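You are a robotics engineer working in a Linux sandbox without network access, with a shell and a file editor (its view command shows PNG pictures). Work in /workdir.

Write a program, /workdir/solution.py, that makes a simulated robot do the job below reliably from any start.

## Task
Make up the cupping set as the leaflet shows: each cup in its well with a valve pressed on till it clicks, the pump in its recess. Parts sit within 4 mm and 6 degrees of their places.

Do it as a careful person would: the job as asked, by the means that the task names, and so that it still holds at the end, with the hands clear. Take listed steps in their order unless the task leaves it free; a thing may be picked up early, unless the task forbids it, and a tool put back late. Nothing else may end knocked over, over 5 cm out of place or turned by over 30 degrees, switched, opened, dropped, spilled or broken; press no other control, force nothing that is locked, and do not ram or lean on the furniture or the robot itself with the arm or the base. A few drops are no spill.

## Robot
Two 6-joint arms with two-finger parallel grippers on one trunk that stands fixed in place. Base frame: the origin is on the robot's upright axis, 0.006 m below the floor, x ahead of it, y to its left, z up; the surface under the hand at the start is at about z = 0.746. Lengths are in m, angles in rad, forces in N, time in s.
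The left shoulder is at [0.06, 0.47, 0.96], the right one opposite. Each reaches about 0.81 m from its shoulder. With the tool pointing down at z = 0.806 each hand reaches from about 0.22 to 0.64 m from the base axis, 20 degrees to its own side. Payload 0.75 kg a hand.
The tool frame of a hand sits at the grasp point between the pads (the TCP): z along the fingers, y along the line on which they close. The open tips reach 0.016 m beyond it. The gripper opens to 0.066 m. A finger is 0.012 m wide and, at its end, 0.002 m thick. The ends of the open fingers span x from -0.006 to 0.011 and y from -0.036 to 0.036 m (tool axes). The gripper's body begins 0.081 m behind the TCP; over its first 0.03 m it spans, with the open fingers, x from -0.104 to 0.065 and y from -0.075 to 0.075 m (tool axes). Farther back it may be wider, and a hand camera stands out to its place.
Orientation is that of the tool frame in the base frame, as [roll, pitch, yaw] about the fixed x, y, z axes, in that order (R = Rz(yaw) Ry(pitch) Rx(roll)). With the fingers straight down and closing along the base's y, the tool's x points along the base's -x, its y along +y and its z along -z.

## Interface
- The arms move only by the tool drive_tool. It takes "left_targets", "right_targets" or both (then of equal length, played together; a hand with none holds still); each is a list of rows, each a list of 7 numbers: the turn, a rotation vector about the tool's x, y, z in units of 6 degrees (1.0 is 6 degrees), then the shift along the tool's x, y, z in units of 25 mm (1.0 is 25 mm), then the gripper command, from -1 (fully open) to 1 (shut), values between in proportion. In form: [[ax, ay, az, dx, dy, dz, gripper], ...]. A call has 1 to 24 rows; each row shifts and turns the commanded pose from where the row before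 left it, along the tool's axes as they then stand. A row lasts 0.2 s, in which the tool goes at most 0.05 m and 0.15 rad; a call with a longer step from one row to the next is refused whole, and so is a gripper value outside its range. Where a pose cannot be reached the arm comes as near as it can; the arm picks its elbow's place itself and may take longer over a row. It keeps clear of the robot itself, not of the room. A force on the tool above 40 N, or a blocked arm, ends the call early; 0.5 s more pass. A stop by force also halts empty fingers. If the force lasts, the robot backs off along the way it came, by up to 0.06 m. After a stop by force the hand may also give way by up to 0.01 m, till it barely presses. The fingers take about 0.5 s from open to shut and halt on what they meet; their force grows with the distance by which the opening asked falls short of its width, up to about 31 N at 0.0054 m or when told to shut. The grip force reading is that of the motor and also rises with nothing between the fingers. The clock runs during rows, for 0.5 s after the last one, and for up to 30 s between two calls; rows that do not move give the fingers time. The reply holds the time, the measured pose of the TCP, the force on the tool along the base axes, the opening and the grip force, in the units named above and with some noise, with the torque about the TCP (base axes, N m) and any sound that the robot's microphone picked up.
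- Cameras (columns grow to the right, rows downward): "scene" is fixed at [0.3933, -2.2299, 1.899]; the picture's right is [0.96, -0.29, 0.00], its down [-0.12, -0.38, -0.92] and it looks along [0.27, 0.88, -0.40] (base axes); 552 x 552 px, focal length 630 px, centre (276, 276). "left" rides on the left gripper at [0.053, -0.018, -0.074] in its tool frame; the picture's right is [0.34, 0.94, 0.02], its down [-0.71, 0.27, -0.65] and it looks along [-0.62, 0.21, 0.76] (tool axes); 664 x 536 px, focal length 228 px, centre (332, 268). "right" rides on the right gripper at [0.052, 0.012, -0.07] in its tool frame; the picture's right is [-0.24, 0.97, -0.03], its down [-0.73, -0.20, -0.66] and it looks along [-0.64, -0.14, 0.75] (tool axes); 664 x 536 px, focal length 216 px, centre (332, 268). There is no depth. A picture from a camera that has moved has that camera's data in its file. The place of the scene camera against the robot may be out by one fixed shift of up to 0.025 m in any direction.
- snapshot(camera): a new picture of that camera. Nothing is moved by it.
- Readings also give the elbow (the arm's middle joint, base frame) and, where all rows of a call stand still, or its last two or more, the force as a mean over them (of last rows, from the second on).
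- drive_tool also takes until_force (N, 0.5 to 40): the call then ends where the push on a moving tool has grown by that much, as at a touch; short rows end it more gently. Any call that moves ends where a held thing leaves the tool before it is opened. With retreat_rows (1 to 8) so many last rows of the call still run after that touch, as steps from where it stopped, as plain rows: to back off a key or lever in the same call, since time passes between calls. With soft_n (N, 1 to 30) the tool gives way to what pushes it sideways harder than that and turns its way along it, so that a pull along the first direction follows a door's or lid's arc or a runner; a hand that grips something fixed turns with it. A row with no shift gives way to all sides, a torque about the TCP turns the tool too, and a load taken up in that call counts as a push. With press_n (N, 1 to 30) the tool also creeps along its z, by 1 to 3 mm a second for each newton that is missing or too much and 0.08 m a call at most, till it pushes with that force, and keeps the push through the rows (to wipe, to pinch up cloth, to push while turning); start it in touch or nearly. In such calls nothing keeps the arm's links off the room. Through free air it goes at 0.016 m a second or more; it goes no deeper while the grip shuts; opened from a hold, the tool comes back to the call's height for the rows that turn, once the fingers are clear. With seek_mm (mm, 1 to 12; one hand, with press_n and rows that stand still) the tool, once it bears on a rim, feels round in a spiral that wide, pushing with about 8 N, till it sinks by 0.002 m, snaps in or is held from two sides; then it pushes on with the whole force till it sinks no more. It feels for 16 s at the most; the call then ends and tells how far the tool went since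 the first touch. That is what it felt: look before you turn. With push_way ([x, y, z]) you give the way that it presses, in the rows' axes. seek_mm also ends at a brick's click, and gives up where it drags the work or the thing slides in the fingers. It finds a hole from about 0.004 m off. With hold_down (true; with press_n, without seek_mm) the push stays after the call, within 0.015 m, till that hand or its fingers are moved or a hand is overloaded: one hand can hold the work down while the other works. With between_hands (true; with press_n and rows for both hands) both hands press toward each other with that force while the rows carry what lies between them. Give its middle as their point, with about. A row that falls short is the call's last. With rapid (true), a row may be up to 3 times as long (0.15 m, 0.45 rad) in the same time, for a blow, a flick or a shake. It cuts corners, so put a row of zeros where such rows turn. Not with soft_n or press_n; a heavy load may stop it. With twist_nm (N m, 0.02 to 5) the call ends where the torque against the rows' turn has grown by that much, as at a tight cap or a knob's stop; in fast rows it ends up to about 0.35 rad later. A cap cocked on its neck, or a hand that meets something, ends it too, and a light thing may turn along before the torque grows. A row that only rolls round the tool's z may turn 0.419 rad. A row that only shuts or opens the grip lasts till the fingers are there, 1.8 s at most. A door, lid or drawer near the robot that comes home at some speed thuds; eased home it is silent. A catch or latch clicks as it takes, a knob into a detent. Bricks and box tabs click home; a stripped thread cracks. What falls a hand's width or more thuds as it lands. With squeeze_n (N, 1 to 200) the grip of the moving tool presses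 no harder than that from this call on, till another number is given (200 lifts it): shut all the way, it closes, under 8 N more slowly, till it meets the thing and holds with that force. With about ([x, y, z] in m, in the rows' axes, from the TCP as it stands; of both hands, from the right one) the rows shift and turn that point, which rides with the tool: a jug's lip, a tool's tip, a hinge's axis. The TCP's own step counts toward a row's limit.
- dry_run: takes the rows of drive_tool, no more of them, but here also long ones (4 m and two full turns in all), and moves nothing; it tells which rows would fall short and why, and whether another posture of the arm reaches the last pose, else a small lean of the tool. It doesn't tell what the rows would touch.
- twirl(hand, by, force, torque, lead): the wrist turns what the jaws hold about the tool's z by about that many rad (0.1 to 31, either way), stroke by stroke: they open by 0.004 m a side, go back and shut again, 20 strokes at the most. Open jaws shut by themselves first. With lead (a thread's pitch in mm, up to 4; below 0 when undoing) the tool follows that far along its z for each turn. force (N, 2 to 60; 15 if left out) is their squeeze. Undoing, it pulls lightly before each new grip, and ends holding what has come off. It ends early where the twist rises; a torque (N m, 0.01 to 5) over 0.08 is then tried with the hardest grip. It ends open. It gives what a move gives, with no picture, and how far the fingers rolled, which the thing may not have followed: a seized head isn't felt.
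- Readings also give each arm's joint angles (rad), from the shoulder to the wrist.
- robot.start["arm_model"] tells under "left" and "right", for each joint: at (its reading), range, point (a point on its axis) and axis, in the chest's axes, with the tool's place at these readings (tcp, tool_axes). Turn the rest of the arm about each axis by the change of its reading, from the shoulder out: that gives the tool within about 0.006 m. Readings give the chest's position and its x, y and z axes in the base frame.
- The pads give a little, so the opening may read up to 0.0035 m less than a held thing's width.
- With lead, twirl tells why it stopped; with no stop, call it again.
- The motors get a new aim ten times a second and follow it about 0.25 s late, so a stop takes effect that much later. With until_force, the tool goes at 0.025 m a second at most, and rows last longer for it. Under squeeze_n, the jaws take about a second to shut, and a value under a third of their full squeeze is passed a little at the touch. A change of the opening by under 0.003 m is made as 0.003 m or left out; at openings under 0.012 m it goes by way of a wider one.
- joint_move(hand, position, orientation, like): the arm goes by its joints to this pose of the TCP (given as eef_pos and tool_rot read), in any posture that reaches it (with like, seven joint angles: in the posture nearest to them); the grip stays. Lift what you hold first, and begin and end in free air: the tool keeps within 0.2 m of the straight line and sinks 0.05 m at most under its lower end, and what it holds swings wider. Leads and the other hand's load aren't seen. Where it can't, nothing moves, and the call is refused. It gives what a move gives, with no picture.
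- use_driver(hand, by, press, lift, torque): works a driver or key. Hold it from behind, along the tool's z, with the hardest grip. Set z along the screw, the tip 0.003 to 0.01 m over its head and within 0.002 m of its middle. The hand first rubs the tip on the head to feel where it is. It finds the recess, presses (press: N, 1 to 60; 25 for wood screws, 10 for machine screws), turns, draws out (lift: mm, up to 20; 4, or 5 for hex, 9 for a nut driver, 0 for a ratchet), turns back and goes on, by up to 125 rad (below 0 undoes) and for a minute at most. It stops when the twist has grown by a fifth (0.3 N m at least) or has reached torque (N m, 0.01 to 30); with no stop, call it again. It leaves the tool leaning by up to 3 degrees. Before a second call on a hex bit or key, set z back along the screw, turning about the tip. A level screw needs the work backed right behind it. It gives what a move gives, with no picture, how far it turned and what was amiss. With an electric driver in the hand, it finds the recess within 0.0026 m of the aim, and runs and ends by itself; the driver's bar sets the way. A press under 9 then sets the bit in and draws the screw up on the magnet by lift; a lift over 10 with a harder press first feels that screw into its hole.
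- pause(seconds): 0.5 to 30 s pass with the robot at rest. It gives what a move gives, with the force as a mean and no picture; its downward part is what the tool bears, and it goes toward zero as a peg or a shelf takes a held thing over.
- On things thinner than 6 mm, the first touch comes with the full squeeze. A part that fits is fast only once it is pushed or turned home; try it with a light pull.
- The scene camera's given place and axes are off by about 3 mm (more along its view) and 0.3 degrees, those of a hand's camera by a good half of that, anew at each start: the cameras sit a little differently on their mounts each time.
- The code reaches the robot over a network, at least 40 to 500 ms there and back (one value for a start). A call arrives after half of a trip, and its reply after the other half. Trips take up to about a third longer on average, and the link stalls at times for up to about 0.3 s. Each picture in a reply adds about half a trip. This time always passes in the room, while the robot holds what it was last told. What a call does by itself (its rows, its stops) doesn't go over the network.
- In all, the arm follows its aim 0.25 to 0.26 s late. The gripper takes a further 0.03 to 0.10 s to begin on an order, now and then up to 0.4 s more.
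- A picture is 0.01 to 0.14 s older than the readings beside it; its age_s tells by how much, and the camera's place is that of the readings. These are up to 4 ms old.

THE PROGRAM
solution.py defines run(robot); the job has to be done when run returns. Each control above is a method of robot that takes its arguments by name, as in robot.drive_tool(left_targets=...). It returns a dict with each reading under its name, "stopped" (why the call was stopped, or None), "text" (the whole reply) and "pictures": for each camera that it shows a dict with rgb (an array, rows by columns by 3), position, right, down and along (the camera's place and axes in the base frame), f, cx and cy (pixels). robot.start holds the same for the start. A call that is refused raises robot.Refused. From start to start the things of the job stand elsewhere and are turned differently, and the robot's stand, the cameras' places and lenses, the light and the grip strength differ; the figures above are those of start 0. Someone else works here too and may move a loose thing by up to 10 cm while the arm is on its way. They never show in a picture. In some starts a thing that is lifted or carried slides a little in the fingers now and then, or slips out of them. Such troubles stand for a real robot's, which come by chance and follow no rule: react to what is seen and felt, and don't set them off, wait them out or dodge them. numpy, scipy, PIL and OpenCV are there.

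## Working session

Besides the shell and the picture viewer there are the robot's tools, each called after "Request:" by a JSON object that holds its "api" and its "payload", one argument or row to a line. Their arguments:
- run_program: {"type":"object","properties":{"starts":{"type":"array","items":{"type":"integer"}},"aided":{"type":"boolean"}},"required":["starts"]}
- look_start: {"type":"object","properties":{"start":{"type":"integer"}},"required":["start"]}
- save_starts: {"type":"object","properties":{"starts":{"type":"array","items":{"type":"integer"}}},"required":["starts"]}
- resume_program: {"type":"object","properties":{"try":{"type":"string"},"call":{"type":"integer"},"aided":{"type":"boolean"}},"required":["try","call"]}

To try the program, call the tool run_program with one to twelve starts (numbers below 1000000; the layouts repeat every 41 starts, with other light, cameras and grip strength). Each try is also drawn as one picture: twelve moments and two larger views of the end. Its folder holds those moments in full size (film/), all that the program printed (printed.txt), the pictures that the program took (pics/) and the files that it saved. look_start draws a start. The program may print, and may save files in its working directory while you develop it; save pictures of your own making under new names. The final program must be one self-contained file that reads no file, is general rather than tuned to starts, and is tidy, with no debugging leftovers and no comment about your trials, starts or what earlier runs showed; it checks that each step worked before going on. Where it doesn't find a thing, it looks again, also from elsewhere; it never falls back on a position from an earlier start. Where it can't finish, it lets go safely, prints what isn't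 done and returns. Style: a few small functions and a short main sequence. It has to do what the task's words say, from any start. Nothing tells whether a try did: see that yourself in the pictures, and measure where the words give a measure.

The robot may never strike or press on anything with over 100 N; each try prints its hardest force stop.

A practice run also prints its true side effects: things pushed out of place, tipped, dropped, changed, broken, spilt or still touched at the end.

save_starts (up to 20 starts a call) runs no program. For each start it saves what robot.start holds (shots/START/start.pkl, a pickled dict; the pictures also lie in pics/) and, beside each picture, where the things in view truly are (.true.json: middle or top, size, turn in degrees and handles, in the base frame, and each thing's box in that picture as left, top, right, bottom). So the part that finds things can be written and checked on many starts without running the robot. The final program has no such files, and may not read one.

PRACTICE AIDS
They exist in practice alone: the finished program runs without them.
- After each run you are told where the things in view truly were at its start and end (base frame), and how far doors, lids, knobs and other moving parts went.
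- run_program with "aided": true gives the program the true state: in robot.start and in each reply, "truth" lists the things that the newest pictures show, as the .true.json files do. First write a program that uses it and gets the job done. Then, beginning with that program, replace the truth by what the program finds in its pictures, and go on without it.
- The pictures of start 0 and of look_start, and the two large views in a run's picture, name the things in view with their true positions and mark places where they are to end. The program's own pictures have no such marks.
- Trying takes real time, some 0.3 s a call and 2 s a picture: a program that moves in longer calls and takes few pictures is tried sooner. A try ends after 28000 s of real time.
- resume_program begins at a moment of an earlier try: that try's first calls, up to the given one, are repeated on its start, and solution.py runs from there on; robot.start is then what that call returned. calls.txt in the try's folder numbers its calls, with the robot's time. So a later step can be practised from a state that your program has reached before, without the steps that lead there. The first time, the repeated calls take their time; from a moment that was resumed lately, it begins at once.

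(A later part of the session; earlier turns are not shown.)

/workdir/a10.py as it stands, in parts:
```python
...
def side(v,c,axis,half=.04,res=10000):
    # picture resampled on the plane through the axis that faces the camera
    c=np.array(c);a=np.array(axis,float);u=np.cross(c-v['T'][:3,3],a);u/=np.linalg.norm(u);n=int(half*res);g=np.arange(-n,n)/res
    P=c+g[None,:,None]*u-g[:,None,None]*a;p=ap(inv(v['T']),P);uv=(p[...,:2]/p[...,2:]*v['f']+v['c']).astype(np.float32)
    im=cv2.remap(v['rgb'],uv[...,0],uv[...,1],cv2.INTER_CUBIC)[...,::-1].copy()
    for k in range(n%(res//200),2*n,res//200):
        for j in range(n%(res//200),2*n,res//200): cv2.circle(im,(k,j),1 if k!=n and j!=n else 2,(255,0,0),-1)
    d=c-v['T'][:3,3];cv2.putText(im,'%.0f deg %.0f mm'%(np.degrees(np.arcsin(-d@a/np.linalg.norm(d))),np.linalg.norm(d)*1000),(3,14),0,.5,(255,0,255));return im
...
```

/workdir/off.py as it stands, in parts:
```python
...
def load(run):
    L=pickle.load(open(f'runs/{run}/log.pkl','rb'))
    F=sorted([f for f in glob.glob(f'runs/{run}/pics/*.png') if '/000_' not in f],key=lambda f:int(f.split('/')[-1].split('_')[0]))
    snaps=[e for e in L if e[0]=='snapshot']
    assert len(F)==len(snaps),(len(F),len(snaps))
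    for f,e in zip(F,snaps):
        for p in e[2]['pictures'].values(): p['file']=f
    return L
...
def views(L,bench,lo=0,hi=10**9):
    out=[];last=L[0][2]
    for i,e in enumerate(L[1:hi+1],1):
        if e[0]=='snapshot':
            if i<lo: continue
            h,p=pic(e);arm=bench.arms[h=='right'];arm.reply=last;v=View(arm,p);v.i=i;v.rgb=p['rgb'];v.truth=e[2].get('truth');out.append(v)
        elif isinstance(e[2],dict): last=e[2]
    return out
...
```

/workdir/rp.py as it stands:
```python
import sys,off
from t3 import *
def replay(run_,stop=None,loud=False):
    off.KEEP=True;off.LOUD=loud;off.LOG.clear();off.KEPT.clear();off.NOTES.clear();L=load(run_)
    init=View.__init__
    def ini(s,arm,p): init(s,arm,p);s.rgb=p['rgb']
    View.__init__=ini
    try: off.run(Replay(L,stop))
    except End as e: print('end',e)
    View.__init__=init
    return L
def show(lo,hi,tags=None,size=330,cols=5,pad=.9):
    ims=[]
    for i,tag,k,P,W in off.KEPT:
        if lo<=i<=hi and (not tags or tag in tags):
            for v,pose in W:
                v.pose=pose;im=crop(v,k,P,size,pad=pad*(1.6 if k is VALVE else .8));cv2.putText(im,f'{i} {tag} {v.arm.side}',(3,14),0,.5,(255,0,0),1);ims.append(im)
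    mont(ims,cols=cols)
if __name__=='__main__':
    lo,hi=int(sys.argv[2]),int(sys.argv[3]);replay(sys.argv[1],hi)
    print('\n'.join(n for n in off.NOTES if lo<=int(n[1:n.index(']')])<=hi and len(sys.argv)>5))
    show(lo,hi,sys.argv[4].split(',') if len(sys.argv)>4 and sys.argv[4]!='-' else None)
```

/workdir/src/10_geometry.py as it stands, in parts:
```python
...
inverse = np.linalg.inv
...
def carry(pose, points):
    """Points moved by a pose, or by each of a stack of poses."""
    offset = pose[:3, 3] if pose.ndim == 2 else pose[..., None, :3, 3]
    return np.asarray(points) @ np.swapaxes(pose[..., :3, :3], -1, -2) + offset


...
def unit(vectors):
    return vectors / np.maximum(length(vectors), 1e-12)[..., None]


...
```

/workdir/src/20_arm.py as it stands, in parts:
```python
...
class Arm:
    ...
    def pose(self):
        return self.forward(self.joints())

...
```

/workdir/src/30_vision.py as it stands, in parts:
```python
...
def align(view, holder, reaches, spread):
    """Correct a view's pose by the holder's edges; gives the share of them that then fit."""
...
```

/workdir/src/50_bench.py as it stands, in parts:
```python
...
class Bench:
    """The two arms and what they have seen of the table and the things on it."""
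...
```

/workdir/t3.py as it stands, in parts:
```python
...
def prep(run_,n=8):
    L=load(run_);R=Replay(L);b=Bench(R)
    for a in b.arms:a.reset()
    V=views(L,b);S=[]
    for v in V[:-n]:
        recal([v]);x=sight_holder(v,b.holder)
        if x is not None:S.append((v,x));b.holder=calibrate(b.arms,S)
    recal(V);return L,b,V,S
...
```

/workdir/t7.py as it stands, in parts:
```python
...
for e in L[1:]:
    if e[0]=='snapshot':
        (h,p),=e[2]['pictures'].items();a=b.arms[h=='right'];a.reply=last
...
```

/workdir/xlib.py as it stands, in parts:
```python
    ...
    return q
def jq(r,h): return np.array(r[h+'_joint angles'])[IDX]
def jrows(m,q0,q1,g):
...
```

View /tmp/m.png

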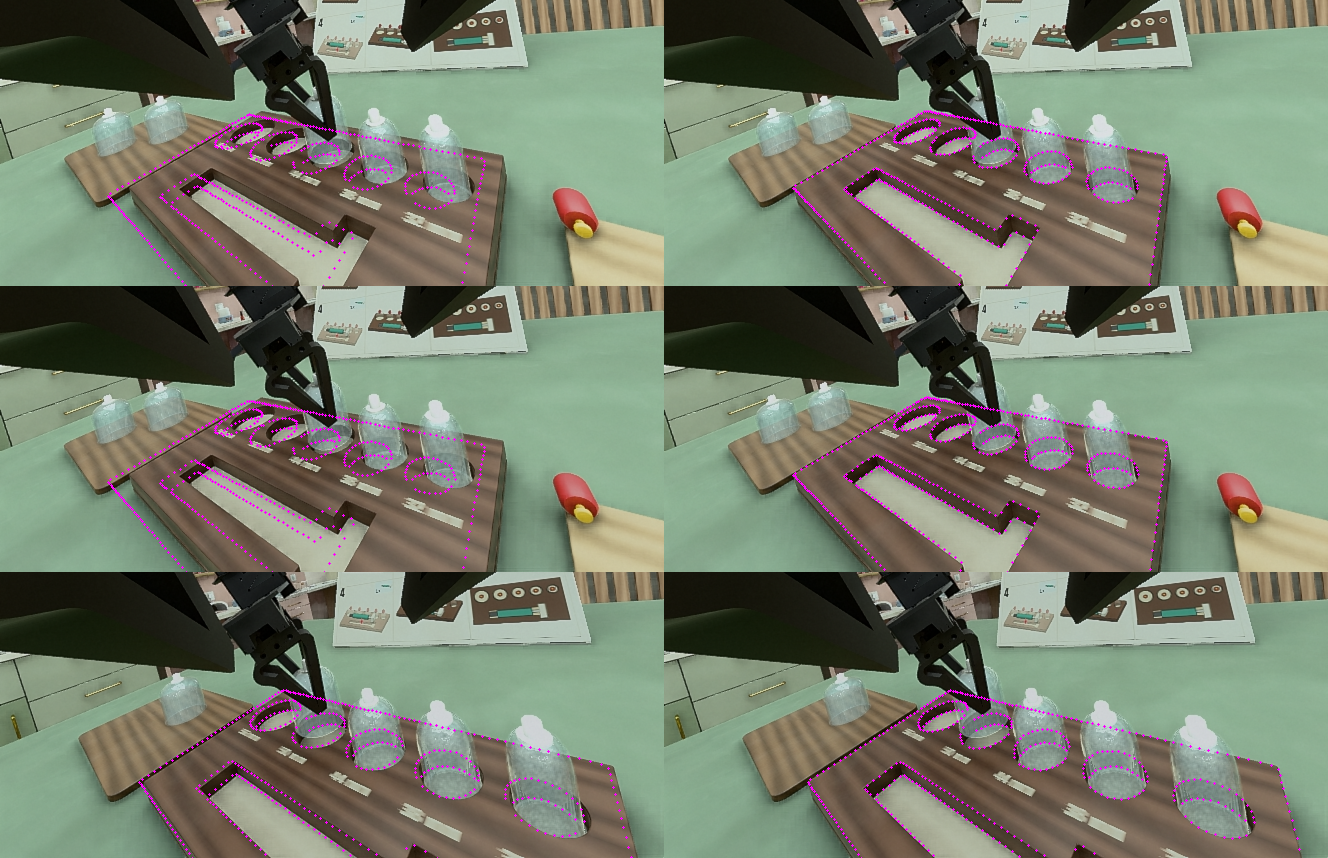

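```bash
cd /workdir && cat > t8.py <<'EOF'
from rp import *
np.set_printoptions(formatter={'float':lambda x:f'{x:5.1f}'})
B=[];ini=Bench.__init__
def i2(s,r): ini(s,r);B.append(s)
Bench.__init__=i2
L=replay(sys.argv[1],int(sys.argv[2]));b=B[0];ims=[]
for h in('left','right'):
  prev=None
  for v in views(L,b):
    if v.arm.side!=h or (prev is not None and abs(v.reading-prev).max()<.1): continue
    raw=v.pose;s=align(v,b.holder,(16,12,8,5,3,2),(.01,.02))
    if s<.68: continue
    prev=v.reading
    W=v.pose@inverse(raw);c=v.arm.base[:3,3];rot=Rotation.from_matrix(W[:3,:3]).as_rotvec();p=b.holder[:3,3]-c;d=carry(W,b.holder[:3,3])-b.holder[:3,3];p[2]=0
    Q=[e[2][h+'_joint angles'][0]*v.arm.sign[0] for e in L[:v.i] if e[0]!='snapshot'];dq=[q for q in np.diff(Q) if abs(q)>.02][-1]
    print(h[0],v.i,f'{s:.2f} tang {np.cross(p,d)[2]/(p@p)*1e3:5.1f} rad {d@unit(p)*1e3:4.1f} z {d[2]*1e3:4.1f} yaw {rot[2]*1e3:5.1f} dq {dq:.2f}')
EOF
python3 t8.py 009_start12 31 | paste - - | cut -c1-140
```

```text
cpu 4 calls 32	end 32
l 4 0.97 tang   1.9 rad -1.2 z  0.7 yaw   1.8 dq -0.80	l 6 0.98 tang  -0.7 rad -0.1 z -0.0 yaw  -1.1 dq 0.09
l 8 0.99 tang  -0.2 rad  0.3 z -0.3 yaw  -1.1 dq 0.12	l 11 0.99 tang   0.6 rad -0.2 z -0.3 yaw  -0.2 dq -0.07
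l 13 0.99 tang   0.2 rad  0.3 z  0.1 yaw  -2.4 dq -0.24	l 15 0.99 tang   0.2 rad -0.1 z  0.4 yaw  -1.9 dq -0.05
l 17 0.92 tang   0.1 rad -0.3 z -0.1 yaw   1.2 dq 0.50	l 100 0.90 tang   1.0 rad -0.3 z -0.5 yaw  -0.6 dq 0.04
l 112 0.93 tang   0.3 rad -0.4 z  0.3 yaw  -0.9 dq -0.02	l 117 0.86 tang   0.7 rad  0.9 z  0.9 yaw   0.1 dq 0.11
l 127 0.82 tang  -0.9 rad  1.0 z  0.1 yaw  -3.0 dq -0.37	l 145 0.78 tang   2.7 rad -3.8 z  1.0 yaw  -0.6 dq 0.94
l 176 0.83 tang  -1.6 rad  0.2 z  0.7 yaw  -3.9 dq -0.81	l 196 0.81 tang   1.6 rad -1.0 z  0.2 yaw  -1.2 dq 0.07
l 212 0.77 tang  -1.2 rad  0.2 z  0.5 yaw  -0.8 dq -0.67	l 217 0.82 tang  -1.1 rad  0.5 z  0.4 yaw  -0.1 dq -0.67
l 245 0.86 tang  -0.6 rad  0.3 z -0.2 yaw   0.8 dq -0.51	l 263 0.76 tang  -0.0 rad -0.7 z  0.2 yaw  -3.1 dq 0.49
r 20 0.97 tang   0.2 rad -0.3 z  0.0 yaw   1.1 dq 0.86	r 22 1.00 tang   0.1 rad  0.2 z  0.3 yaw   1.8 dq 0.19
r 24 0.99 tang   0.0 rad -0.4 z -0.1 yaw  -0.4 dq -0.17	r 26 1.00 tang   0.3 rad -0.0 z -0.9 yaw   0.6 dq -0.06
r 28 0.97 tang  -0.4 rad -0.1 z -0.1 yaw  -0.3 dq -0.08	r 30 0.99 tang  -0.8 rad  0.3 z  0.7 yaw   1.6 dq 0.52
r 35 0.88 tang  -1.8 rad  0.4 z  0.4 yaw  -0.0 dq -0.36	r 41 0.91 tang  -2.1 rad -0.0 z  0.6 yaw   1.6 dq -0.38
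r 46 0.89 tang  -1.2 rad  0.2 z -0.2 yaw   0.6 dq -0.32	r 52 0.82 tang  -4.1 rad -0.4 z  1.0 yaw   2.4 dq -0.28
r 57 0.86 tang  -4.7 rad -1.9 z  1.4 yaw   4.4 dq -0.22	r 65 0.98 tang  -0.1 rad -1.4 z  2.4 yaw   3.0 dq 0.91
r 68 0.93 tang  -2.3 rad -1.0 z  0.9 yaw  -0.7 dq -0.46	r 74 0.80 tang  -3.7 rad -0.1 z  1.0 yaw   0.5 dq -0.41
r 76 0.99 tang  -0.6 rad  0.1 z  0.4 yaw   1.0 dq 1.15	r 79 0.97 tang  -0.8 rad -0.1 z -0.1 yaw   0.3 dq -0.27
r 85 0.86 tang  -3.3 rad  0.2 z  0.4 yaw   1.5 dq -0.29	r 88 0.99 tang   0.1 rad  0.5 z  0.1 yaw   3.1 dq 0.91
r 91 0.91 tang  -0.8 rad -0.1 z  1.0 yaw   3.5 dq -0.07	r 97 0.86 tang  -6.6 rad -5.3 z  2.9 yaw  -5.0 dq -0.07
r 126 0.75 tang   0.2 rad  0.7 z  1.6 yaw  -1.7 dq 0.69	r 163 0.96 tang  -1.0 rad -0.5 z  0.3 yaw   3.3 dq 1.18
r 168 0.90 tang   0.4 rad -0.8 z  0.3 yaw   2.8 dq 0.07	r 177 0.69 tang   0.3 rad -0.1 z  0.2 yaw   2.0 dq -0.41
r 211 0.86 tang  22.2 rad -0.8 z  0.6 yaw  21.8 dq 0.80	r 244 0.79 tang   3.6 rad  0.4 z  1.1 yaw   8.9 dq 0.86
r 278 0.74 tang   1.4 rad -0.1 z  0.4 yaw   8.7 dq 0.93	r 301 0.79 tang  -0.3 rad  0.2 z -0.1 yaw  -2.7 dq -0.11
r 303 0.77 tang   0.1 rad -0.7 z  0.8 yaw   3.8 dq 0.14	
```

```bash
cd /workdir && cat > t9.py <<'EOF'
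from t3 import *
for r in('008_start27','008_start39','008_start5','008_start3','008_start12','008_start21','007_start0'):
  L,b,V,S=prep(r);o=[]
  for v in V:
    raw=v.pose;s=align(v,b.holder,(16,12,8,5,3,2),(.01,.02))
    if s<.75: continue
    W=v.pose@inverse(raw);c=v.arm.base[:3,3];rot=Rotation.from_matrix(W[:3,:3]).as_rotvec();p=b.holder[:3,3]-c;d=carry(W,b.holder[:3,3])-b.holder[:3,3];p[2]=0
    o.append(f'{v.arm.side[0]}{np.cross(p,d)[2]/(p@p)*1e3:.0f}/{rot[2]*1e3:.0f}')
  print(r,*o)
L=load('009_start12')
for i in(195,210,243,277): print(i,len(L[i][1].get('right_targets',[])),np.array(L[i][1].get('right_targets',[[0]]))[[0,1,-2,-1]].round(2).tolist() if 'right_targets' in L[i][1] else '')
print([t for t in L[211][2]['truth'] if 'holder' in t['name']],[t for t in L[212][2]['truth'] if 'holder' in t['name']])
EOF
python3 t9.py
```

```text
008_start27 l-1/0 l-0/1 l-0/1 l0/-0 l0/1 l0/-0 l0/-0 r0/0 r-0/-1 r0/-1 r0/-1 r-0/-0 r-0/-0 l-0/3 l-1/-2 r0/-3 r-0/0
008_start39 l-1/0 l-0/0 l0/2 l-1/-1 l0/-0 l0/-0 l0/2 r0/-2 r-0/-0 r0/-2 r-0/1 r0/1 r0/-1 l-5/4 l-2/3 r-2/-1 r-2/1
008_start5 l-1/2 l-0/-1 l-0/3 l-0/-2 l0/1 l0/1 l0/0 r1/0 r0/-0 r1/0 r-0/-2 r-0/-0 r-0/0 l-1/2 r-1/-2 r-2/-1 r-3/0
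008_start3 l-0/-1 l-0/-0 l-0/0 l-0/0 l0/-1 l0/1 l0/0 r0/1 r-0/1 r1/0 r0/-2 r-0/-1 r-0/1 l1/6 r-1/-3 r-0/0
008_start12 l0/0 l-1/-1 l-0/-0 l1/-1 l-0/-2 l1/-1 l0/1 r0/1 r-0/2 r-0/-1 r0/1 r-0/0 r-1/1 l0/-0 r-4/-2
008_start21 l2/1 r0/-2 l0/1 r1/-4 r0/0 r-0/-4 r1/-2 r0/0 r-1/-1 r0/0 l-1/-0 l0/3 l-0/1 l-0/1 l-0/1 l-0/-0 l-3/1 l-1/1
007_start0 l1/0 l-1/-0 l-0/1 l0/0 l0/-0 l0/0 l-0/-0 r-1/-2 r0/0 r-0/0 r0/1 r-0/-0 r0/-0 r-0/-0 l-1/2 r-3/-4 r-2/-2
195 0 
210 15 [[-0.03, -0.15, -0.04, -0.21, 0.11, -0.04, -1.0], [-0.27, -0.53, -0.69, -0.91, 0.99, 0.54, -1.0], [-0.4, -0.51, -0.4, 0.02, 1.35, 0.71, -1.0], [0.0, 0.0, 0.0, 0.0, 0.0, 0.0, -1.0]]
243 17 [[-0.09, -0.09, -0.06, -0.15, 0.19, -0.01, -1.0], [-0.19, -0.48, -0.6, -0.91, 0.88, 0.39, -1.0], [-0.43, -0.45, -0.38, -0.01, 1.41, 0.72, -1.0], [0.0, 0.0, 0.0, 0.0, 0.0, 0.0, -1.0]]
277 20 [[-0.08, -0.1, -0.07, -0.22, 0.1, 0.05, -1.0], [-0.14, -0.41, -0.51, -0.9, 0.76, 0.24, -1.0], [-0.4, -0.38, -0.33, 0.01, 1.4, 0.7, -1.0], [0.0, 0.0, 0.0, 0.0, 0.0, 0.0, -1.0]]
[{'name': 'cupping holder', 'centre': [0.506, 0.072, 0.759], 'size': [0.316, 0.17, 0.022], 'yaw': -89.0, 'tilt': 0, 'foot_top_z': [0.748, 0.77]}] [{'name': 'cupping holder', 'centre': [0.506, 0.072, 0.759], 'size': [0.316, 0.17, 0.022], 'yaw': -89.0, 'tilt': 0, 'foot_top_z': [0.748, 0.77]}]
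```

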